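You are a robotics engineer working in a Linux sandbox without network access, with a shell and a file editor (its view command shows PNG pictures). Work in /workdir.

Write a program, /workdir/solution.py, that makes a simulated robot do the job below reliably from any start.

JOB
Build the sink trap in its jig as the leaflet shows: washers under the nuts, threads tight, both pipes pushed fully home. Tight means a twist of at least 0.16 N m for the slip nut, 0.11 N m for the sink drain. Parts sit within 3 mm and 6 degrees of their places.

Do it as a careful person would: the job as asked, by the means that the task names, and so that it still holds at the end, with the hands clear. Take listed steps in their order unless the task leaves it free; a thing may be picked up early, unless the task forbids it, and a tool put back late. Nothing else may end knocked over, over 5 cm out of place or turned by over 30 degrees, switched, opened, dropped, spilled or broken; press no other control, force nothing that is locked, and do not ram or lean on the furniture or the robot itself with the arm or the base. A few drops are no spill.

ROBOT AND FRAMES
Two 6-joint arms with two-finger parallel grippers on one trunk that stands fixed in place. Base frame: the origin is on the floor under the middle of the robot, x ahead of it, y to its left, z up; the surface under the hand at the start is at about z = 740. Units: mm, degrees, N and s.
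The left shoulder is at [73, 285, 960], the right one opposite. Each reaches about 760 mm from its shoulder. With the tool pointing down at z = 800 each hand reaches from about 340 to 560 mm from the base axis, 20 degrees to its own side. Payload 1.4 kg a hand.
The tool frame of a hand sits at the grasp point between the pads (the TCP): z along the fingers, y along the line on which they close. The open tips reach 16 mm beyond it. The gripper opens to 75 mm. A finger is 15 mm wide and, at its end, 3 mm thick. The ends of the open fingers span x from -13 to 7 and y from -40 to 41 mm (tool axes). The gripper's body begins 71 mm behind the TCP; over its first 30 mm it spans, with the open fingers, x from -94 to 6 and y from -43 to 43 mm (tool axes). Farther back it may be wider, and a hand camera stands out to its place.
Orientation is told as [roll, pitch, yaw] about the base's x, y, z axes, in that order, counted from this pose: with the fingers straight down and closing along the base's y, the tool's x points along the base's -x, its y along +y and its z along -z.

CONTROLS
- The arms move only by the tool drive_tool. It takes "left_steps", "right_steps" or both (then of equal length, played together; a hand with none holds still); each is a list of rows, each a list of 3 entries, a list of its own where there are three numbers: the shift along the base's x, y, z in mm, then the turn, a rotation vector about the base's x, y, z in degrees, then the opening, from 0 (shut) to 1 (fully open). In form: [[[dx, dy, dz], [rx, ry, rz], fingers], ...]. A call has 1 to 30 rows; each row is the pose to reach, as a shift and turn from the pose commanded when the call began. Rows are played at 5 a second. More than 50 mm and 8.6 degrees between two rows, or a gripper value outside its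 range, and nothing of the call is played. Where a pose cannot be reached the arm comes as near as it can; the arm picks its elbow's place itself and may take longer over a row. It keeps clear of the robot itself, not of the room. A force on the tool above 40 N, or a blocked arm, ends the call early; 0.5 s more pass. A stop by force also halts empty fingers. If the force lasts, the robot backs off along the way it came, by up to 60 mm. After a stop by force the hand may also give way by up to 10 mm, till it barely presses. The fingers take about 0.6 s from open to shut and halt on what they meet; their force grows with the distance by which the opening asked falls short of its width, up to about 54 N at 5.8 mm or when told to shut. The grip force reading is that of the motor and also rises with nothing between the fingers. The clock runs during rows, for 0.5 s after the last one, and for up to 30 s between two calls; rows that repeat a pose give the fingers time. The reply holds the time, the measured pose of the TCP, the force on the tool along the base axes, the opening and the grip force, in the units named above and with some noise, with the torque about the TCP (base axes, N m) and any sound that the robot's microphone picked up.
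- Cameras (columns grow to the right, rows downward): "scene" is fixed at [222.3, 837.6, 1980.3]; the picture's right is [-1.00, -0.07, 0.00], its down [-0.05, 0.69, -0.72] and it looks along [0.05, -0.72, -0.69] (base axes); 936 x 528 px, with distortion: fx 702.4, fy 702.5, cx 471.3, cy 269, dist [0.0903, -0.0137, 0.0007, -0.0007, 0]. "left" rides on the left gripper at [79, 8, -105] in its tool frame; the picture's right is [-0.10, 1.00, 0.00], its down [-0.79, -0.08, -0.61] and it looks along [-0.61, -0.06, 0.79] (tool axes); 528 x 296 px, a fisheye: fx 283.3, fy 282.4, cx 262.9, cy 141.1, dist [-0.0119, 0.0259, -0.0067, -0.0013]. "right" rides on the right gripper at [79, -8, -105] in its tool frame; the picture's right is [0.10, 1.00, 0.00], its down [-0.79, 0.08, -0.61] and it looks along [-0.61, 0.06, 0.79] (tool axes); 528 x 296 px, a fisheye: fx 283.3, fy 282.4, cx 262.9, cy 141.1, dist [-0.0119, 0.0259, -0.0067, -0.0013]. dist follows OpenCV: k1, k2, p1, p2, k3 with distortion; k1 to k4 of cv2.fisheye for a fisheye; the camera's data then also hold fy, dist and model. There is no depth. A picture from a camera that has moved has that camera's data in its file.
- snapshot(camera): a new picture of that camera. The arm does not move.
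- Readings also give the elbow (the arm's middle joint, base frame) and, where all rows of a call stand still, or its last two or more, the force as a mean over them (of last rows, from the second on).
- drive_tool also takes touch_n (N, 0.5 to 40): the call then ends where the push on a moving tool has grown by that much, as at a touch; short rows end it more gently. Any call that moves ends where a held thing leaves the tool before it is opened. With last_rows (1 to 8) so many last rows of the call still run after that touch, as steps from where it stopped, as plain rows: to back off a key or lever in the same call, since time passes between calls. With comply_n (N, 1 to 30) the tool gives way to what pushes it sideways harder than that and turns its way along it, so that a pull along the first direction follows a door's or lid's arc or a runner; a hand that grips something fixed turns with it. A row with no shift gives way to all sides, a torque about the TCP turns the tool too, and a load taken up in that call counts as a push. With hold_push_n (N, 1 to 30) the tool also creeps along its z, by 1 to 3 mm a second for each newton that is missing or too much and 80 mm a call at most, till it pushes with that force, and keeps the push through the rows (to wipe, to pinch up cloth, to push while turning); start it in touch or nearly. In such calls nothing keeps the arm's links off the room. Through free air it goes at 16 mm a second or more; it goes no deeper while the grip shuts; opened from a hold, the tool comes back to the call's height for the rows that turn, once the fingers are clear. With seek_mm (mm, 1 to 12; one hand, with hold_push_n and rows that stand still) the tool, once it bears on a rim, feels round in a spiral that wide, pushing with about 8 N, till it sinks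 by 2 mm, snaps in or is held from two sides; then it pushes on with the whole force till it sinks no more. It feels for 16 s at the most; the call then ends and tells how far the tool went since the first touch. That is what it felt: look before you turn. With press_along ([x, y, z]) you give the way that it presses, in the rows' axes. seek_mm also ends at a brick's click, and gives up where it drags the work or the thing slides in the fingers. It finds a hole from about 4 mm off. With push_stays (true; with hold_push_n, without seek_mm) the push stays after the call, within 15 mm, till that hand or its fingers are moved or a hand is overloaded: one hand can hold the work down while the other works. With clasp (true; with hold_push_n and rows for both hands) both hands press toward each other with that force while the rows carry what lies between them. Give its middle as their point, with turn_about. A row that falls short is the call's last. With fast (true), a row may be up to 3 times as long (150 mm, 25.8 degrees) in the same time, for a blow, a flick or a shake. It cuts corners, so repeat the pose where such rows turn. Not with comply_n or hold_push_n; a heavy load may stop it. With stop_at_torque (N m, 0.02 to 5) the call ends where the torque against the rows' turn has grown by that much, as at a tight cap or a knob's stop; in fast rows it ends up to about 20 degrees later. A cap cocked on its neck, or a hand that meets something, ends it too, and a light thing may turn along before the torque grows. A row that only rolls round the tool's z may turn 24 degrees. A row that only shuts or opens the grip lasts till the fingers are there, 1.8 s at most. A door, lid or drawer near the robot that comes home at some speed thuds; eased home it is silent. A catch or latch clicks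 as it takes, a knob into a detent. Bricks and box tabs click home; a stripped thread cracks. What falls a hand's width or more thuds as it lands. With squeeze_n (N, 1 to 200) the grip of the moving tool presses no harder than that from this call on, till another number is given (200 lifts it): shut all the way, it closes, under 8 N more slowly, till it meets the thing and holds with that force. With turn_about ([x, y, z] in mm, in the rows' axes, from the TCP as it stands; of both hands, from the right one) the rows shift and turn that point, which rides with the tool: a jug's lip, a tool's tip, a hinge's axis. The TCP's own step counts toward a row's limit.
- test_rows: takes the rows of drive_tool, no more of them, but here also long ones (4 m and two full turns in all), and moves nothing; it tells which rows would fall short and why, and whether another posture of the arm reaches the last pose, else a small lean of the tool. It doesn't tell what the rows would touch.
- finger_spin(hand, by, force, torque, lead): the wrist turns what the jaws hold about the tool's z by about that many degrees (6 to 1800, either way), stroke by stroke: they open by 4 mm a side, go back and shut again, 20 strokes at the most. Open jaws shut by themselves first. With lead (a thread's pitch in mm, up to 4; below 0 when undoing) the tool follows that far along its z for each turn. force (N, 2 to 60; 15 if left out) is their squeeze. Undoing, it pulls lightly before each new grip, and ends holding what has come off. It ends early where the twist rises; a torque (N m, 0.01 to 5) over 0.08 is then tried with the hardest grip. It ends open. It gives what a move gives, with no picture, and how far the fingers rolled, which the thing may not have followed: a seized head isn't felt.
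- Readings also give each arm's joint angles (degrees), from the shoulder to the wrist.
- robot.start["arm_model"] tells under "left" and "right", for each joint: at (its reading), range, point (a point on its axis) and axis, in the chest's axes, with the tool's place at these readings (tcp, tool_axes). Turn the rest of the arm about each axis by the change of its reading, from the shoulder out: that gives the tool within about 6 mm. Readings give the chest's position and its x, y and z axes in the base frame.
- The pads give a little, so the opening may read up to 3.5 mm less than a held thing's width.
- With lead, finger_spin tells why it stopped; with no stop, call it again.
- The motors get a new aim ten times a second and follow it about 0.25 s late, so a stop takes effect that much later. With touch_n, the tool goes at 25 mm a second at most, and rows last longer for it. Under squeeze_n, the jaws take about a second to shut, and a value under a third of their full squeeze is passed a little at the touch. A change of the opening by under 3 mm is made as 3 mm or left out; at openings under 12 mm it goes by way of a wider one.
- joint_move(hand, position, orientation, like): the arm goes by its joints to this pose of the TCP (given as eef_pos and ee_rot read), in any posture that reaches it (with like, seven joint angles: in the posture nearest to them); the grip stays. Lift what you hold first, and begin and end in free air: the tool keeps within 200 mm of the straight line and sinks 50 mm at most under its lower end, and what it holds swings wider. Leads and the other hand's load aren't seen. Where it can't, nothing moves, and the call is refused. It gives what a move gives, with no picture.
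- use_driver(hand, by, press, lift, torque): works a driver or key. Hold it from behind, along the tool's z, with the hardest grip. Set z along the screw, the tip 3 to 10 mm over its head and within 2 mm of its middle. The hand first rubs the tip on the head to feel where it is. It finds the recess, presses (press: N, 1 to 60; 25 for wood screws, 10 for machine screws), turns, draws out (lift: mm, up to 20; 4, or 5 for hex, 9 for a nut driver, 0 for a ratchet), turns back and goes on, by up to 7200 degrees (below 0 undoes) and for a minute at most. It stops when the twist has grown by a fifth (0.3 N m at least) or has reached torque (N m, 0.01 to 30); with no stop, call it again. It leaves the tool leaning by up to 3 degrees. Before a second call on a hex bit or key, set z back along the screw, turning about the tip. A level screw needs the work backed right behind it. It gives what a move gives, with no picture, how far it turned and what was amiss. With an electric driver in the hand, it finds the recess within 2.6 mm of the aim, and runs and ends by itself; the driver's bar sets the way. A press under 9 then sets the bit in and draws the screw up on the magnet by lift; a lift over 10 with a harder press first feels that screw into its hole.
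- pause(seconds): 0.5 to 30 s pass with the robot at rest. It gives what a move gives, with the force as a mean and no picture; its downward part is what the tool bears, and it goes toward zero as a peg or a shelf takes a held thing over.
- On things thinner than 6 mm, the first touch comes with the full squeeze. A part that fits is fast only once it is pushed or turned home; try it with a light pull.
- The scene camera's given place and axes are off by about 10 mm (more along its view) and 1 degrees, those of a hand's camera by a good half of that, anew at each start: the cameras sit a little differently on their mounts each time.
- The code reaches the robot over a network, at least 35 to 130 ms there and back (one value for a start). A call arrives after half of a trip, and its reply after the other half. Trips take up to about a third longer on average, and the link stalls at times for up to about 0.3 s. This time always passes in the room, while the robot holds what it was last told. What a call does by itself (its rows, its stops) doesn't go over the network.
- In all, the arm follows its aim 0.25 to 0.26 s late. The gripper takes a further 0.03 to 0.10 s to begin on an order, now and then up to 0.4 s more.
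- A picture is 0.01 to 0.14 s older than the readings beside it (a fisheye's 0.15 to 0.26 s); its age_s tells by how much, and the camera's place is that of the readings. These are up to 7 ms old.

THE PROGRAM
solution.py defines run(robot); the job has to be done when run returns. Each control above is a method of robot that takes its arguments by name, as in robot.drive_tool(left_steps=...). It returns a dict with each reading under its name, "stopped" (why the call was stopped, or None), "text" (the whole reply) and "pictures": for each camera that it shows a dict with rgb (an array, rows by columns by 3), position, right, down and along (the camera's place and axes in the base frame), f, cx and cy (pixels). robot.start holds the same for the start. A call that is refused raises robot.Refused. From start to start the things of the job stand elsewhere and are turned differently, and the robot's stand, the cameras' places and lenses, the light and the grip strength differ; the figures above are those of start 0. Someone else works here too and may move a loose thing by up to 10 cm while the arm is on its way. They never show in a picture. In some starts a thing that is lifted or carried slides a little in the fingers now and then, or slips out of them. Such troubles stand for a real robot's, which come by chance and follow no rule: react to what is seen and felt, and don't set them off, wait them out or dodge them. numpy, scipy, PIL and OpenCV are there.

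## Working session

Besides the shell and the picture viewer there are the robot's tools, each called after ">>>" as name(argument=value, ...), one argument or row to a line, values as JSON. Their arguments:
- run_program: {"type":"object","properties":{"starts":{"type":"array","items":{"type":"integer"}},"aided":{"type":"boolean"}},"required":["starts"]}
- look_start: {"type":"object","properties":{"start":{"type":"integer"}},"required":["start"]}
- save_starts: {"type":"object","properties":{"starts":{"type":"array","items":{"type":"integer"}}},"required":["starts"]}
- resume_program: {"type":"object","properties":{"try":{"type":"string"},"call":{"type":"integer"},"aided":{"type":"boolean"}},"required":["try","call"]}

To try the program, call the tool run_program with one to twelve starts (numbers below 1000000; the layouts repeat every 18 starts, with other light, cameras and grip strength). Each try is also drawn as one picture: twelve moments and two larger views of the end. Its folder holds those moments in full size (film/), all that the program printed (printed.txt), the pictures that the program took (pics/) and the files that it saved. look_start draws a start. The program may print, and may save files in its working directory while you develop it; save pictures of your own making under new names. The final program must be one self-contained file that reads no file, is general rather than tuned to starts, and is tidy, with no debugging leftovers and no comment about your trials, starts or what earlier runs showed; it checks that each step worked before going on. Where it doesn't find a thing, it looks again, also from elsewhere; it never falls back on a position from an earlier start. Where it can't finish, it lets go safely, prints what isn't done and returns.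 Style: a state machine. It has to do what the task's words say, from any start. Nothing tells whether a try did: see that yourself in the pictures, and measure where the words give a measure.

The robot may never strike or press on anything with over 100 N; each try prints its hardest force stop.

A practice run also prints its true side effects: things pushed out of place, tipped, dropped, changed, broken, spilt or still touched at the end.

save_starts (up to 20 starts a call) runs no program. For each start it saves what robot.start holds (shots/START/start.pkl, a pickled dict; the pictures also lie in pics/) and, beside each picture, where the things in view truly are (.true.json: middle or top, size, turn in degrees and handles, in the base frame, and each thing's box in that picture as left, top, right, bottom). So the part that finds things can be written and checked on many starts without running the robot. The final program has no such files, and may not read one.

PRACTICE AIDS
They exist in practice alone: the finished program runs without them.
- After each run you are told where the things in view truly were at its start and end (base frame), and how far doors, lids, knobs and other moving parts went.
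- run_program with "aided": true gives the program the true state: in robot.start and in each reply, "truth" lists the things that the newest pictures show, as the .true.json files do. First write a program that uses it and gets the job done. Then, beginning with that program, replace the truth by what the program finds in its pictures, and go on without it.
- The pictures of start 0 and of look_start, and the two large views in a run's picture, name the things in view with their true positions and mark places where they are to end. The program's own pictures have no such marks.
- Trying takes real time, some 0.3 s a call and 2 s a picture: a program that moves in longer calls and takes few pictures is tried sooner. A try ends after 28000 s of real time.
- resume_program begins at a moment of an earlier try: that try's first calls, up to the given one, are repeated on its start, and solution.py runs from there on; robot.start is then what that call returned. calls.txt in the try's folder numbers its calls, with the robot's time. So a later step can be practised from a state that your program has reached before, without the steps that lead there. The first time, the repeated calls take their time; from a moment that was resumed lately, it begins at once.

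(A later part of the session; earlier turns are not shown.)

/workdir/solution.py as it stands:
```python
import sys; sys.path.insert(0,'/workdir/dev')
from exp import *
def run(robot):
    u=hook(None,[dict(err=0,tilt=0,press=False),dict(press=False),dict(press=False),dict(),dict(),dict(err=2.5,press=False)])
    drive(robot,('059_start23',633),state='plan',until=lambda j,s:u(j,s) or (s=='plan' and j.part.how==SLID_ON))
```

```bash
cd /workdir/runs; head -5 059_start23/calls.txt | cut -c1-200; head -5 062_start23/calls.txt | cut -c1-200; wc -l 059_start23/calls.txt 062_start23/calls.txt 061_start23/calls.txt; sed -n 628,640p 059_start23/calls.txt | cut -c1-160;  ls 061_start23 062_start23 | head -60; cat 061_start23/log.txt | head -20; grep -n 'STATE\|STOPPED\|TROUBLE' 059_start23/log.txt | head -70 | cut -c1-120
```

```text
1 1.1 s joint_move
2 2.0 s joint_move
3 5.0 s drive_tool
4 5.1 s snapshot
5 8.1 s drive_tool
1 1.1 s joint_move
2 2.0 s joint_move
3 5.0 s drive_tool
4 5.1 s snapshot
5 8.1 s drive_tool
 2086 059_start23/calls.txt
 1106 062_start23/calls.txt
   25 061_start23/calls.txt
 3217 total
628 1143.5 s snapshot
629 1144.6 s drive_tool
630 1144.7 s snapshot
631 1146.1 s drive_tool
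632 1148.1 s drive_tool
633 1148.1 s snapshot
634 1155.4 s drive_tool
635 1157.4 s drive_tool
636 1161.1 s drive_tool
637 1161.2 s snapshot
638 1162.8 s drive_tool
639 1163.8 s drive_tool
640 1164.8 s drive_tool
061_start23:
calls.txt
film
film.png
pics
printed.txt
solution.py

062_start23:
calls.txt
ck_1106_recover.pkl
ck_633_bring.pkl
ck_633_plan.pkl
ck_634_recover.pkl
ck_637_plan.pkl
ck_637_search.pkl
ck_728_look_for_thread.pkl
ck_728_plan.pkl
ck_732_handle.pkl
ck_732_plan.pkl
ck_746_handle.pkl
ck_746_plan.pkl
ck_755_handle.pkl
ck_755_plan.pkl
ck_761_recover.pkl
ck_763_plan.pkl
ck_763_search.pkl
ck_853_look_for_thread.pkl
ck_853_plan.pkl
ck_858_handle.pkl
ck_858_plan.pkl
ck_888_bring.pkl
ck_888_plan.pkl
ck_892_insert.pkl
film
film.png
g
lag.txt
log.txt
pics
printed.txt
solution.py
1:0 STATE survey  t=0 cpu=0
2:67 STATE take_stock  t=160 cpu=10
4:103 STATE choose  t=256 cpu=38
5:103 STATE plan strainer t=256 cpu=38
7:103 STATE handle strainer t=256 cpu=39
15:121 STATE plan strainer t=303 cpu=40
17:121 STATE handle strainer t=303 cpu=40
19:130 STATE choose strainer t=322 cpu=41
20:130 STATE plan trap bend t=322 cpu=41
22:130 STATE handle trap bend t=322 cpu=42
30:145 STATE plan trap bend t=342 cpu=43
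32:145 STATE handle trap bend t=342 cpu=44
41:169 STATE plan trap bend t=381 cpu=46
43:169 STATE bring trap bend t=381 cpu=46
46:171 STATE cradle trap bend t=387 cpu=47
65:195 STATE examine trap bend t=411 cpu=48
71:200 STATE choose trap bend t=421 cpu=49
72:200 STATE plan slip washer t=421 cpu=49
74:200 STATE handle slip washer t=421 cpu=49
82:226 STATE plan slip washer t=460 cpu=50
84:226 STATE bring slip washer t=460 cpu=50
87:229 STATE drop_in slip washer t=465 cpu=50
114:277 STATE examine slip washer t=508 cpu=53
120:281 STATE choose slip washer t=518 cpu=54
121:281 STATE plan slip washer t=518 cpu=54
123:281 STATE handle slip washer t=518 cpu=54
131:297 STATE plan slip washer t=542 cpu=55
133:297 STATE bring slip washer t=542 cpu=55
136:300 STATE drop_in slip washer t=548 cpu=55
150:318 STATE examine slip washer t=564 cpu=56
156:322 STATE choose slip washer t=573 cpu=57
157:322 STATE plan slip nut t=573 cpu=57
159:322 STATE handle slip nut t=573 cpu=57
167:336 STATE plan slip nut t=595 cpu=58
169:336 STATE bring slip nut t=595 cpu=58
172:339 STATE set_on_thread slip nut t=604 cpu=59
191:360 STATE tighten slip nut t=623 cpu=59
218:442 STATE examine slip nut t=798 cpu=62
220:442 STATE choose slip nut t=798 cpu=62
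221:442 STATE plan slip nut t=798 cpu=62
223:442 STATE handle slip nut t=798 cpu=62
231:455 STATE plan slip nut t=814 cpu=63
233:455 STATE bring slip nut t=814 cpu=63
236:459 STATE set_on_thread slip nut t=823 cpu=64
258:490 STATE tighten slip nut t=850 cpu=65
287:588 STATE examine slip nut t=1054 cpu=70
289:588 STATE choose slip nut t=1054 cpu=70
290:588 STATE plan tailpiece t=1054 cpu=70
291:588 STATE look_for_thread tailpiece t=1054 cpu=70
294:597 STATE plan tailpiece t=1086 cpu=71
296:597 STATE handle tailpiece t=1086 cpu=73
304:610 STATE plan tailpiece t=1102 cpu=74
306:610 STATE handle tailpiece t=1102 cpu=75
308:618 STATE plan tailpiece t=1122 cpu=76
310:618 STATE handle tailpiece t=1122 cpu=76
318:633 STATE plan tailpiece t=1148 cpu=77
320:633 STATE bring tailpiece t=1148 cpu=78
323:637 STATE insert tailpiece t=1161 cpu=78
363:707 TROUBLE the tailpiece sticks on its way in
364:707 STATE recover tailpiece t=1225 cpu=85
366:711 STATE plan tailpiece t=1230 cpu=85
368:711 STATE bring tailpiece t=1230 cpu=86
371:713 STATE insert tailpiece t=1234 cpu=86
489:911 TROUBLE the tailpiece does not go in
490:911 STATE recover tailpiece t=1413 cpu=104
492:915 STATE plan tailpiece t=1418 cpu=104
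494:915 STATE bring tailpiece t=1418 cpu=104
497:918 STATE insert tailpiece t=1425 cpu=105
521:951 TROUBLE the tailpiece sticks on its way in
522:951 STATE recover tailpiece t=1454 cpu=106cat: 061_start23/log.txt: No such file or directory
```

```bash
cd /workdir/runs; paste <(head -640 059_start23/calls.txt) <(head -640 062_start23/calls.txt) | awk '{d=$6-$2; if ((d-p)>0.25 || (d-p)<-0.25) print $0, d; p=d}' | head -40; cat 061_start23/solution.py; cat 061_start23/printed.txt; head -30 061_start23/calls.txt; cat 060_start21/solution.py
```

```text
295 540.6 s drive_tool	295 541.1 s drive_tool 0.5
314 560.2 s drive_tool	314 560.7 s drive_tool 0.5
374 647.5 s drive_tool	374 650.2 s drive_tool 2.7
380 661.2 s drive_tool	380 665.2 s drive_tool 4
386 675.5 s drive_tool	386 680.1 s drive_tool 4.6
387 679.8 s drive_tool	387 683.2 s drive_tool 3.4
390 686.7 s drive_tool	390 688.3 s drive_tool 1.6
392 689.1 s drive_tool	392 693.5 s drive_tool 4.4
398 702.9 s drive_tool	398 710.5 s drive_tool 7.6
404 716.7 s drive_tool	404 727.3 s drive_tool 10.6
410 730.4 s drive_tool	410 744.1 s drive_tool 13.7
416 744.4 s drive_tool	416 761.1 s drive_tool 16.7
423 759.9 s drive_tool	423 779.4 s drive_tool 19.5
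431 775.6 s drive_tool	431 797.9 s drive_tool 22.3
437 789.1 s drive_tool	437 814.5 s drive_tool 25.4
458 822.6 s drive_tool	458 848.5 s drive_tool 25.9
505 879.3 s drive_tool	505 908.5 s drive_tool 29.2
508 886.8 s drive_tool	508 915.6 s drive_tool 28.8
512 894.8 s drive_tool	512 926.5 s drive_tool 31.7
523 913.5 s drive_tool	523 948.1 s drive_tool 34.6
530 928.3 s drive_tool	530 965.9 s drive_tool 37.6
537 943.1 s drive_tool	537 983.9 s drive_tool 40.8
546 960.2 s drive_tool	546 1003.9 s drive_tool 43.7
549 967.2 s drive_tool	549 1011.0 s drive_tool 43.8
552 974.0 s drive_tool	552 1020.8 s drive_tool 46.8
558 988.0 s drive_tool	558 1037.7 s drive_tool 49.7
564 1001.9 s drive_tool	564 1054.8 s drive_tool 52.9
567 1008.8 s drive_tool	567 1062.1 s drive_tool 53.3
570 1015.6 s drive_tool	570 1071.9 s drive_tool 56.3
572 1021.2 s drive_tool	572 1077.6 s drive_tool 56.4
573 1022.4 s drive_tool	573 1079.2 s drive_tool 56.8
576 1029.4 s drive_tool	576 1088.8 s drive_tool 59.4
579 1036.1 s drive_tool	579 1095.9 s drive_tool 59.8
583 1044.1 s drive_tool	583 1106.4 s drive_tool 62.3
584 1049.2 s drive_tool	584 1111.0 s drive_tool 61.8
592 1071.9 s drive_tool	592 1132.4 s drive_tool 60.5
594 1078.8 s drive_tool	594 1134.6 s drive_tool 55.8
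612 1111.7 s drive_tool	612 1165.4 s drive_tool 53.7
613 1113.8 s drive_tool	613 1166.4 s drive_tool 52.6
615 1116.0 s drive_tool	615 1167.8 s drive_tool 51.8
import time
def run(robot):
    print(time.strftime('%T'), robot.start['time'])
20:43:25 42.6
1 1.1 s joint_move
2 2.0 s joint_move
3 5.0 s drive_tool
4 5.1 s snapshot
5 8.1 s drive_tool
6 8.1 s snapshot
7 11.1 s drive_tool
8 11.1 s snapshot
9 14.1 s drive_tool
10 14.2 s snapshot
11 17.2 s drive_tool
12 17.2 s snapshot
13 20.2 s drive_tool
14 20.3 s snapshot
15 25.4 s drive_tool
16 30.2 s drive_tool
17 30.3 s snapshot
18 33.5 s drive_tool
19 33.5 s snapshot
20 36.5 s drive_tool
21 36.6 s snapshot
22 39.5 s drive_tool
23 39.6 s snapshot
24 42.6 s drive_tool
25 42.6 s snapshot
import time
def run(robot):
    print(time.strftime('%T'), robot.start['time'])
```

```bash
cd /workdir; cat src/k_parts.py src/m_bench.py
```

```text
# ---------------------------------------------------------------- the parts, how they can be held and where they go

CORNER, TIP, PAD = (4.0, 0, 12.5), (1.5, 0, 10.5), (-1.0, 0, 6.0)  # points of the finger pads, in the tool's frame
SINK_MOUTH, WALL_MOUTH = np.array([-40.0, 0, 130.0]), np.array([40.0, 0, 110.0])  # in the bend's frame
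SOCKET_DEPTH = 28.0
ROLL = 4.5  # degrees by which the bend can roll in the jig, either way
CRADLED, DROPPED_IN, SCREWED_ON, PUSHED_IN, SLID_ON = range(5)


class Part(Thing):
    """A part of the trap. It is gripped across its round stretches: (frame with z along the axis, width, pad point, cost)."""

    def __init__(self, name, shape, colour, weight, tilts, stretches, is_round=True, squeeze=200.0, passable=True):
        self.weight, self.squeeze, self.passable = weight, squeeze, passable
        self.fitted = self.fast = self.done = False
        self.last_seen = None
        super().__init__(name, shape, colour, tilts, is_round)
        self.leeway = 1.6 if passable else 0.8
        self.spins = rot_z(np.arange(0.0, 360.0, 10.0 if is_round else 360.0))
        leans = np.arange(-180.0, 180.0, 7.5 if is_round else 15.0)
        turns = outward(*[a.ravel() for a in np.meshgrid([0.0] if is_round else np.arange(0.0, 360.0, 15.0), leans)])
        grips = np.vstack([frame @ turns @ shift(-np.array(pad)) for frame, width, pad, cost in stretches])
        widths, costs = np.repeat([(width, cost) for frame, width, pad, cost in stretches], len(turns), 0).T
        free = np.zeros(len(grips), bool)
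        for width, side in itertools.product(set(widths), (-1, 1)):
            balls = moved_balls(grips[widths == width], hand_balls(side, width + 4))
            free[widths == width] = ((shape.distance(balls[..., :3]) - balls[..., 3]).min(1) > 0.8) & (free[widths == width] | (side < 0))
        self.grips, self.widths, self.grip_costs = grips[free], widths[free], costs[free]

    def goes(self, how, base, place, way=(0, 0, -1), entry=10.0, mouth=(0, 0, 0), turned=IDENTITY, play=(0.2, 0.2, 0.8, 0.4, 0.4, 0.5), pivot=0.0):
        """It belongs at `place` in the frame of `base`, and goes in for `entry` mm along `way`, in its own frame.

        mouth is its point that has to be watched; the hand that fits it must also be able to hold it `turned`.
        Once fitted it may still shift, and turn about a pivot at this height, by about `play`.
        """
        self.base, self.place, self.way, self.entry, self.run = base, place, np.array(way, float), entry, entry + 14.0
        self.how, self.mouth, self.turned, self.play, self.pivot = how, np.array(mouth, float), turned, np.array(play), pivot * UP
        return self

    @property
    def pose(self):
        """A fitted part goes along with its base."""
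        return self.base.pose @ self.local if self.fitted else self.local

    @pose.setter
    def pose(self, T):
        self.local = inv(self.base.pose) @ T if self.fitted else T

    def mark(self, fitted, pose):
        self.fitted = fitted
        self.pose = pose

    def lose(self, point):
        self.mark(False, None)
        self.last_seen = np.array([point[0], point[1], TABLE_Z + 20])

    def make_fast(self):
        """It has been pushed or screwed home, so all but its spin is known."""
        self.local, self.fast, self.play = spun(self.place, self.local), True, self.play * [0.3, 0.3, 0.3, 0.3, 0.3, 1]

    def deviation(self):
        """The nudge, about its pivot, by which it differs from its place."""
        return as_nudge(shift(-self.pivot) @ inv(likeness(self, self.place, self.local)) @ self.local @ shift(self.pivot))

    def rein_in(self):
        """What sits in the jig or is fast cannot stray far, so draw its supposed pose back toward its place."""
        if self.fast or (self.done and self.how == CRADLED):
            limits = np.array([0.4, 0.4, 0.6, 0.7, 0.7, 180] if self.fast else [0.8, 0.8, 0.8, 2.0, ROLL + 0.7, 1.0])
            self.local = likeness(self, self.place, self.local) @ about(self.pivot, nudge(np.clip(self.deviation(), -limits, limits)))

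    def misfit(self):
        """How far it is from its place: along its way in, across that, and in degrees."""
        miss, turns = np.split(self.deviation(), 2)
        return miss @ self.way, norm(np.cross(miss, self.way)), norm(turns)

    def goal(self):
        """Its pose in the finished trap."""
        return (self.base.goal() if isinstance(self.base, Part) and not self.base.fitted else self.base.pose) @ self.place


def likeness(part, pose, like):
    """A part's pose; a round part's is spun to be like another."""
    return spun(pose, like) if part.is_round else pose


def make_parts(jig):
    """The parts in the leaflet's order."""
    def at(z, x=0.0):
        return shift(x, 0, z)

    bend = Part('trap bend', BEND, WHITE, 0.8, (87, -87), is_round=False,
                stretches=[(at(117, -40), 43, PAD, 0), (at(97, 40), 43, PAD, 0), (at(80, -40), 35, PAD, 0), (at(66, 40), 35, PAD, 5)])
    bend.goes(CRADLED, jig, at(11.7), entry=60, mouth=(0, 0, 75), play=(0.5, 0.5, 0.3, 1.0, 1.8, 0.6), pivot=57.5)
    washers = [Part('slip washer', WASHER, BLUE, 0.0, (0,), [(at(7.5), 38, CORNER, 0)], squeeze=5.0, passable=False)
               .goes(DROPPED_IN, bend, shift(mouth - 3 * UP), entry=3) for mouth in (SINK_MOUTH, WALL_MOUTH)]
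    nuts = [Part('slip nut', NUT, WHITE, 0.1, (0, 180, 90), [(at(11), 51, TIP, 0)])
            .goes(SCREWED_ON, bend, shift(mouth - 11 * UP), entry=17, turned=rot_z(-50)) for mouth in (SINK_MOUTH, WALL_MOUTH)]
    tailpiece = Part('tailpiece', TAILPIECE, CHROME, 0.6, (90, 79, 0), [(at(z), 32, PAD, 0) for z in (12, 30, 55, 72)])
    tailpiece.goes(PUSHED_IN, bend, shift(SINK_MOUTH - SOCKET_DEPTH * UP), entry=SOCKET_DEPTH + 9, turned=at(40) @ rot_y(-10),
                   play=(0.2, 0.2, 0.5, 0.7, 0.7, 0.5), pivot=20)
    arm = Part('wall arm', WALL_ARM, WHITE, 0.5, (-90, 90), is_round=False,
               stretches=[(at(47), 32, TIP, 0)] + [(at(75, x) @ rot_y(90), 32, PAD, 0.1 * x) for x in (45, 85, 125)])
    arm.goes(PUSHED_IN, bend, shift(WALL_MOUTH - SOCKET_DEPTH * UP), entry=SOCKET_DEPTH + 9, turned=at(40) @ rot_y(10),
             play=(0.2, 0.2, 0.5, 0.7, 0.7, 1.5), pivot=20)
    flange = Part('wall flange', FLANGE, CHROME, 0.3, (0, 180), [(at(6.3), 58, CORNER, 10), (at(3.5), 58, PAD, 0)])
    flange.goes(SLID_ON, arm, at(75, 130.5) @ rot_y(-90), way=(0, 0, 1), entry=40.5, mouth=(0, 0, 16))
    by_wall = [(shift(0, side * r, z), 2 * (16 - r), pad, 6 * (pad is TIP)) for side in (-1, 1) for r, z, pad in ((11.8, 11.3, TIP), (12.5, 9.3, CORNER))]
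    gasket = Part('gasket', GASKET, RED, 0.0, (0, 180), by_wall, squeeze=5.0, passable=False)
    gasket.goes(DROPPED_IN, tailpiece, at(85 - 7.3), entry=7.3)
    drain = Part('sink drain', DRAIN, CHROME, 0.6, (0, 180, 76), [(at(38), 58, PAD, 0), (at(14), 40, PAD, 20)])
    drain.goes(SCREWED_ON, tailpiece, at(74), entry=13.5, turned=rot_z(-50))
    strainer = Part('strainer', STRAINER, CHROME, 0.2, (0, 35, 69), [(at(27), 12.6, TIP, 0)], passable=False)
    strainer.goes(DROPPED_IN, drain, at(39 - 12), entry=12)
    return [bend, *washers, *nuts, tailpiece, arm, flange, gasket, drain, strainer]


# ---------------------------------------------------------------- the bench: what stands where, and getting about

BALL_POINTS = np.vstack([np.eye(3), -np.eye(3)])
PARKED = HOME + [-30.0, 0, 0, 0, 0, 0]
CLUTTER = Thing('whatever may lie on the table', Shape([Box((-2000, -2000, 0), (2000, 2000, 65))], (0, 0, 0), 3000), pose=shift(0, 0, TABLE_Z))


class Bench:
    def __init__(self, robot):
        self.arms = []
        self.arms += [Arm(robot, 'left', self.arms), Arm(robot, 'right', self.arms)]
        self.chance = np.random.default_rng(0)
        self.jig = Thing('jig', JIG, BROWN, is_round=False)
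        self.leaflet = Thing('leaflet', LEAFLET)
        self.board = Thing('peg board', BOARD, WOOD, is_round=False)
        self.pegs = Thing('pegs', PEGS)
        self.parts = make_parts(self.jig)
        self.bare_spots = np.zeros((0, 3))
        self.sightings, self.pictures, self.shunned = [], [], []

    def things(self, *without):
        """All that stands on the table at a known place."""
        without += tuple(arm.held for arm in self.arms)
        return [thing for thing in [self.jig, self.leaflet, self.board, self.pegs] + self.parts
                if thing.pose is not None and thing not in without]

    def holder(self, part):
        return next((arm for arm in self.arms if arm.held is part), None)

    def loose_parts(self):
        return [part for part in self.parts if part in self.things() and not part.fitted]

    def crowding(self):
        """The loose parts that lie where the trap is to stand, or so close by that it would bar the way to them."""
        site = apply(self.jig.pose, plane_grid(np.arange(-78, 79, 6.0), np.arange(-32, 53, 6.0), 25).reshape(-1, 3))
        return [part for part in self.loose_parts() if part.distance(site).min() < 30]

    def neighbours(self, part):
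        """The other loose parts near a part or near the jig, the nearest first."""
        apart = {other: min(norm(other.middle - part.middle) - part.shape.radius, norm(other.middle - self.jig.middle) - 80)
                 for other in self.loose_parts() if other is not part}
        return sorted((other for other in apart if apart[other] < other.shape.radius + 70), key=apart.get)

    def obstacles(self, arm, *without, as_parked=False):
        """What an arm has to keep clear of; as_parked takes the other arm to be out of the way if its hand is empty."""
        other = arm.other
        if as_parked and other.held is None:
            return self.things(*without) + [TRUNK] + self.parked_arm(other)
        return self.things(*without) + [TRUNK] + ball_things(arm_balls(other, other.joints(), tool_balls(other)))

    @functools.lru_cache(maxsize=None)
    def parked_arm(self, arm):
        return ball_things(arm_balls(arm, PARKED, hand_balls(arm.side, FULL_OPENING)))

    @functools.lru_cache(maxsize=None)
    def meeting_places(self, arm, count=30000):
        """Poses of the tool, between the two arms, in which it could hold out a part, with their costs."""
        tools = shift(self.chance.uniform([260, -170, 880], [520, 170, 1130], (count, 3)))
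        tools[:, :3, :3] = Rotation.from_quat(self.chance.normal(size=(count, 4))).as_matrix()
        costs = posture_cost(arm.links.joints(tools), 10)
        usable = np.flatnonzero(costs < 28)[:2500]
        return tools[usable], costs[usable]

    def free_spots(self, part, aside, count=8):
        """Places on the bare table, spread out and near the robot, where a part could be put down."""
        spots, others = self.bare_spots, self.things(part)
        room = np.min([other.distance(spots + 8 * UP) - (70 if other is self.jig else 35) for other in others + [TRUNK]], 0)
        ranges = np.array([np.linalg.norm((spots - arm.links.base)[:, :2], axis=1) for arm in self.arms])
        costs = np.where(room > part.shape.radius, np.abs(ranges - 420).min(0) + (0.2 if aside else 1) * ranges.max(0), np.inf)
        chosen = []
        while len(chosen) < count and np.isfinite(costs).any():
            chosen.append(spots[np.argmin(costs)])
            costs[np.linalg.norm(spots - chosen[-1], axis=1) < 75] = np.inf
        return chosen

    def room(self, arm, q, as_parked=False):
        return gaps(arm_balls(arm, q, tool_balls(arm)), self.obstacles(arm, as_parked=as_parked) + [CLUTTER])

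    def distaste(self, arm, Q):
        """A cost for postures like those in which this arm has just had trouble."""
        return sum(50 * np.exp(-np.linalg.norm(Q - q, axis=-1) / 20) for hand, q in self.shunned if hand is arm)

    # -- moving

    def go(self, arm, q):
        """Take an arm through free air to true joint angles."""
        arm.drift = np.zeros(6)
        for clutter, room, slope in (([CLUTTER], 30, 0.2), ([CLUTTER], ROOMY, 0.12), ([], ROOMY, 0.1), ([], 18, 0.04), ([], 15, 0.0)):
            path = find_path(arm, arm.joints(), q, tool_balls(arm), self.obstacles(arm) + clutter, room, slope, self.chance)
            if path is not None:
                break
        else:
            raise Trouble('there is no free way for the %s arm' % arm.name)
        note('path', arm, path, room, slope)
        for via in path:
            self.get_in_step(arm)
            before = arm.q
            if arm.follow(arm.eased(arm.q, arm.readings_for(via)), rest=int(via is path[-1])):
                raise Trouble('the %s arm was stopped on its way' % arm.name)
        arm.learn_lag(np.abs(arm.q - before) > 3)
        self.get_in_step(arm)

    def get_in_step(self, arm):
        if not arm.in_step and gaps(arm_balls(arm, arm.joints(), tool_balls(arm)), self.obstacles(arm)) > 12:
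            arm.jump(arm.q)

    def park(self, arm):
        if arm.held is None and travel(arm.joints(), PARKED) > 60:
            self.go(arm, PARKED)

    # -- looking

    def look(self, arm):
        picture = arm.look()
        self.label(picture)
        return picture

    def screens(self, arm, *without):
        """What may hide things from an arm's camera."""
        other, camera = arm.other, (arm.tool() @ arm.seat)[:3, 3]
        hand = moved_balls(other.tool(), hand_balls(other.side, other.opening)) + [0, 0, 0, 3.0]
        things = self.things(self.leaflet, self.pegs, *without) + [ball_thing(hand)]
        return [thing for thing in things if norm(thing.middle - camera) < thing.shape.radius + 260]

    def label(self, picture):
        """Class a picture's pixels by colour, leaving out the white of the leaflet, the jig's labels and the robot."""
        picture.hues = colours(picture)
        picture.kind = picture.hues.copy()
        into, other = inv(picture.pose), picture.arm.other
        for thing, faces in ((self.jig, JIG_LABELS), (self.leaflet, [LEAFLET_FACE])):
            for face in faces if thing.pose is not None else ():
                picture.paint(picture.kind, apply(into @ thing.pose, face), UNKNOWN)
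        balls = moved_balls(into, arm_balls(other, other.true_joints(picture.other_q), hand_balls(other.side, FULL_OPENING)))
        for ball in balls[balls[:, 2] > 2 * balls[:, 3]]:
            radius = 1.15 * picture.focal[0] * ball[3] / norm(ball[:3])
            cv2.circle(picture.kind, np.round(picture.project(ball[:3])).astype(int), int(radius) + 2, UNKNOWN, -1)

    def recalibrate(self):
        self.jig.pose = calibrate(self.arms, self.sightings, self.jig.pose)
        for picture in self.pictures:
            picture.place()

    def best_view(self, arm, Q, costs, target):
        """The cheapest of the viewpoints that has room and a free line of sight, with its cost."""
        for batch in np.array_split(np.argsort(costs)[:400], 16):
            for i in batch[self.room(arm, Q[batch], True) > ROOMY + 8] if len(batch) else ():
                eye = (arm.links.tool(Q[i]) @ arm.seat)[:3, 3]
                sight = np.linspace(target + 35 * unit(eye - target), eye, 40)
                if all(thing.distance(sight).min() > 9 for thing in self.things() if norm(thing.middle - target) > 30):
                    return costs[i], arm, Q[i]
        return np.inf, arm, None

    def aim_at(self, target, seen=(), near=170.0, square_to=(0, 0, 0)):
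        """Bring a camera close to a point, away from the camera places `seen`. Returns its arm, or None."""
        options = []
        for arm in self.arms:
            Q, ranges = viewpoints(arm, target, near, near + 280, 8, self.chance)
            sides = unit((arm.links.tool(Q) @ arm.seat)[:, :3, 3] - target)
            costs = ranges + 0.1 * travel(arm.q, Q) + 150 * np.maximum(0.6 - sides[:, 2], 0) + 300 * np.abs(sides @ square_to)
            for eye in seen:
                costs += 500 * np.maximum(0.55 - np.linalg.norm(sides - unit(eye - target), axis=1), 0)
            options.append(self.best_view(arm, Q, costs, target) if arm.held is None else (np.inf, arm, None))
        _, arm, q = min(options, key=lambda option: option[0])
        if q is None:
            return None
        self.park(arm.other)
        self.go(arm, q)
        return arm

    def look_at(self, target, times, known=(), near=170.0):
        """Take close pictures of a point, from other sides than the known ones, till there are so many."""
        taken = []
        for _ in range(times - len(known)):
            arm = self.aim_at(target, [picture.pose[:3, 3] for picture in [*known, *taken]], near)
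            if arm:
                taken.append(self.look(arm))
        return taken

    def sweep(self, look, offset=0.0):
        """Swing each arm over the table, high up. Returns the pictures taken on the way."""
        pictures = []
        for arm in self.arms:
            self.park(arm.other)
            for k, azimuth in enumerate(np.arange(-40 if arm.side < 0 else -100, 61, 20) + offset):
                q = np.array([azimuth, -16, 112, 62, 90, 0.0] if k % 2 else [azimuth, 0, 103, 84, 90, 0.0])
                if self.room(arm, q) > ROOMY + 5:
                    self.go(arm, q)
                    pictures.append(look(arm))
        return pictures

    # -- the jig and the arms' calibration

    def find_jig(self):
        for arm in self.arms:
            if seat_camera(arm, [p for p in self.pictures if p.arm is arm]) < 0.7:
                raise Trouble('the %s camera does not show its own fingers' % arm.name)
        for picture in self.pictures:
            picture.place()
        found = [(*search_jig(picture), picture) for picture in self.pictures]
        support, sighting, picture = max(found, key=lambda one: one[0])
        if support < 0.62:
            raise Trouble('the jig was not found')
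        self.jig.pose = picture.pose @ sighting.T
        self.sightings = [sighting for support, sighting, picture in found
                          if support > 0.62 and norm((picture.pose @ sighting.T - self.jig.pose)[:3, 3]) < 90]
        self.recalibrate()
        for picture in self.pictures:
            self.label(picture)
        self.leaflet.pose = find_leaflet(self.calibrated_pictures(), self.jig.pose)

    def calibrated_pictures(self):
        return [p for p in self.pictures if any(sighting.arm is p.arm for sighting in self.sightings)]

    def study_jig(self, arm, count=7):
        """Look at the jig in postures that differ as much as they can, to learn how the arm stands."""
        self.park(arm.other)
        target = self.jig.middle
        Q, ranges = viewpoints(arm, target, 230, 640, 14, self.chance, 8000)
        for _ in range(count if len(Q) else 0):
            used = [sighting.q for sighting in self.sightings if sighting.arm is arm] + [arm.q]
            q = self.best_view(arm, Q, 0.25 * ranges - cdist(Q * [1.5, 1.5, 1.5, 1, 1, 1], np.multiply(used, [1.5, 1.5, 1.5, 1, 1, 1])).min(1), target)[2]
            if q is None:
                break
            self.go(arm, q)
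            picture = self.look(arm)
            self.pictures.append(picture)
            T = inv(picture.pose) @ self.jig.pose
            outline = Outline(picture, JIG, T, spacing=5)
            guesses = [(U, ((8, 6, 4), (3, 2))) for U in slid(outline, T, 40 if len(used) < 4 else 15, 2)] if outline.count > 30 else []
            support, sighting = sight_jig(picture, guesses)
            if support < 0.62:
                support, sighting = search_jig(picture)
            if support > 0.62:
                self.sightings.append(sighting)
                self.jig.pose = calibrate(self.arms, self.sightings, self.jig.pose)

    # -- the parts

    def find_board(self, pictures):
        """Find the peg board, whose pegs face the same way as the jig's labels."""
        self.identify([self.board], pictures)
        if self.board.pose is not None:
            self.pegs.pose = self.board.pose @ rot_z(0 if self.board.pose[:3, 0] @ self.jig.pose[:3, 0] > 0 else 180)

    def note_bare_table(self, pictures):
        view = TopView(pictures, TABLE, self.jig.pose, 0, 150)
        bare = cv2.erode((view.map > 0).astype(np.uint8), np.ones((31, 31), np.uint8), borderValue=0) > 0
        self.bare_spots = view.points[::7, ::7][bare[::7, ::7]]

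    def level_for(self, thing, point):
        """The height over the table at which a thing would rest at this point: on a peg, the board or the jig's plate."""
        bases = [(self.pegs, 22.0)] * (thing.colour in (BLUE, RED)) + [(self.board, 14.0), (self.jig, 10.1)]
        for base, height in bases:
            if base in self.things(thing) and base.distance(np.array([[point[0], point[1], TABLE_Z + height - 3]]))[0] < 0:
                return height
        return 0.0

    def top_view(self, pictures, colour):
        view = TopView(pictures, colour, self.jig.pose, 20 if colour in (BLUE, RED) else 15, 330)
        for thing in self.things(self.jig, self.board, self.pegs):
            view.erase(thing, 8)
        return view

    def judge(self, thing, guess, pictures, reach=20.0, least=0.25, thorough=True):
        """Fit a loose thing from a guess. Its score suffers if it would hover, or sink into something."""
        others = self.things(self.leaflet, thing)
        score, pose = locate(thing, guess, pictures, [other for other in others if other is not self.pegs], reach, least,
                             self.chance if thorough else None)
        skin = apply(pose, thing.shape.surface(3.0))
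        gap = gaps(np.hstack([skin, 0 * skin[:, :1]]), others)
        return score - 0.015 * max(abs(gap) - 5, 0), pose

    def grounded(self, thing, pose):
        """A fitted pose set right in tilt and height, as far as the thing evidently lies flat on something."""
        middle, up = apply(pose, thing.shape.middle), pose[2, :3]
        for tilt in thing.tilts:
            normal = rot_x(tilt)[2, :3]
            if thing.is_round:
                normal = apply(rot_z(heading(up) - heading(normal)), normal)
            if angle_between(up, normal) < 6:
                pose = about(middle, swing(pose[:3, :3] @ normal, UP)) @ pose
                break
        skin = apply(pose, thing.shape.surface(1.5))
        lowest = skin[skin[:, 2] < skin[:, 2].min() + 0.7].mean(0)
        drop = skin[:, 2].min() - TABLE_Z - self.level_for(thing, lowest)
        return shift(0, 0, -drop * (abs(drop) < 10)) @ pose

    def polish(self, thing, score, pose, pictures):
        """Try to better a weak fit by starting again from poses near it."""
        for k in range(30):
            if score > 0.75:
                break
            jolt = nudge(self.chance.normal(size=6) * [4, 4, 3, 12, 12, 15] * self.chance.uniform(0.3, 1.3) * (k > 0))
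            guess = about(apply(pose, thing.shape.middle), jolt) @ pose
            score, pose = max((score, pose), self.judge(thing, guess, pictures, 12.0, thorough=k % 8 == 0), key=lambda fitted: fitted[0])
        return score, pose

    def identify(self, wanted, pictures):
        """Set the poses of those wanted things that the pictures show."""
        views, found = {colour: self.top_view(pictures, colour) for colour in {thing.colour for thing in wanted}}, []
        for kind in {thing.shape: thing for thing in wanted}.values():
            for tilt in kind.tilts:
                for guess in views[kind.colour].places_for(kind, tilt, 2 if kind.shape.radius > 60 else 3 + len(wanted)):
                    guess = shift(0, 0, self.level_for(kind, apply(guess, kind.shape.middle))) @ guess
                    score, pose = self.judge(kind, guess, pictures, thorough=False)
                    found.append((score - 0.04 * (tilt != kind.tilts[0]), pose, kind.shape))

        def is_vacant(pose, shape):
            return all(np.mean(part.distance(apply(pose, shape.surface(8.0))) < 6) < 0.25 for part in self.parts if part in self.things())

        tried = []
        for score, pose, shape in sorted(found, key=lambda one: -one[0]):
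            thing = next((thing for thing in wanted if thing.shape is shape and thing.pose is None), None)
            if thing and score > 0.25 and tried.count(shape) < 4 and is_vacant(pose, shape):
                tried.append(shape)
                if shape.radius < 60:
                    score, pose = self.polish(thing, score, pose, pictures)
                if score > (0.52 if shape.radius < 60 else 0.45):
                    thing.pose = self.grounded(thing, pose)

    def look_closer(self, pictures, times):
        """Take close pictures of whatever the pictures show that is not accounted for. Returns them."""
        view, taken = self.top_view(pictures, NEUTRAL), []
        disc = stencil(plane_grid(*[np.arange(-17, 18)] * 2, 0).reshape(-1, 3)[:, :2] * 0.9, view.CELL, 12)
        spots = [T[:3, 3] + 18 * UP for score, T in view.best_places(lambda yaw: disc, [0], 12, 42) if score > 0.22]
        for spot in sorted(spots, key=lambda spot: -spot[1]):
            near = [p for p in taken if norm(p.pose[:3, 3] - spot) < 260 and p.shows(p.pixels(spot + 25 * BALL_POINTS)).all()]
            taken += self.look_at(spot, times, near)
        return self.without_trap(taken)

    def without_trap(self, pictures):
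        """Blank out the white and chrome of what has been built so far."""
        skins = [apply(part.pose, part.shape.surface(8.0)) for part in self.parts if part.fitted]
        for picture in pictures if skins else ():
            covered, points = np.zeros_like(picture.kind), apply(inv(picture.pose), np.vstack(skins))
            for point in points[points[:, 2] > 30]:
                cv2.circle(covered, np.round(picture.project(point)).astype(int), int(9 * picture.focal[0] / norm(point)) + 2, 1, -1)
            picture.kind[(covered > 0) & (picture.kind == NEUTRAL)] = UNKNOWN
        return pictures

    def forget_moved(self, pictures):
        """Forget the places of loose things that the pictures show to have gone."""
        for thing in self.things(self.jig, self.leaflet, self.pegs, *[part for part in self.parts if part.fitted]):
            view = TopView(pictures, thing.colour, self.jig.pose, thing.middle[2] - TABLE_Z, 330)
            near = np.linalg.norm(view.points - thing.middle, axis=-1) < thing.shape.radius
            under = view.map[near][thing.distance(view.points[near]) < (0 if thing is self.board else 4)]
            note('log', 'still there', thing.name, np.mean(under > -0.3))
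            if thing is self.board and np.mean(under > -0.3) < 0.7:
                self.board.pose = self.pegs.pose = None
            elif thing is not self.board and np.mean(under > -0.3) < 0.15:
                thing.lose(thing.middle)

    def take_stock(self, pictures):
        """Find all the things whose places are not known, beginning with these pictures."""
        self.forget_moved(self.without_trap(pictures))
        if self.board.pose is None:
            self.find_board(pictures)
        self.identify([part for part in self.missing() if part.shape.radius > 60 or part.colour in (BLUE, RED)], pictures)
        pictures = pictures + self.look_closer(pictures, 2)
        self.identify(self.missing(), pictures)
        self.note_bare_table(pictures)

    def missing(self):
        return [part for part in self.parts if part.pose is None]
```

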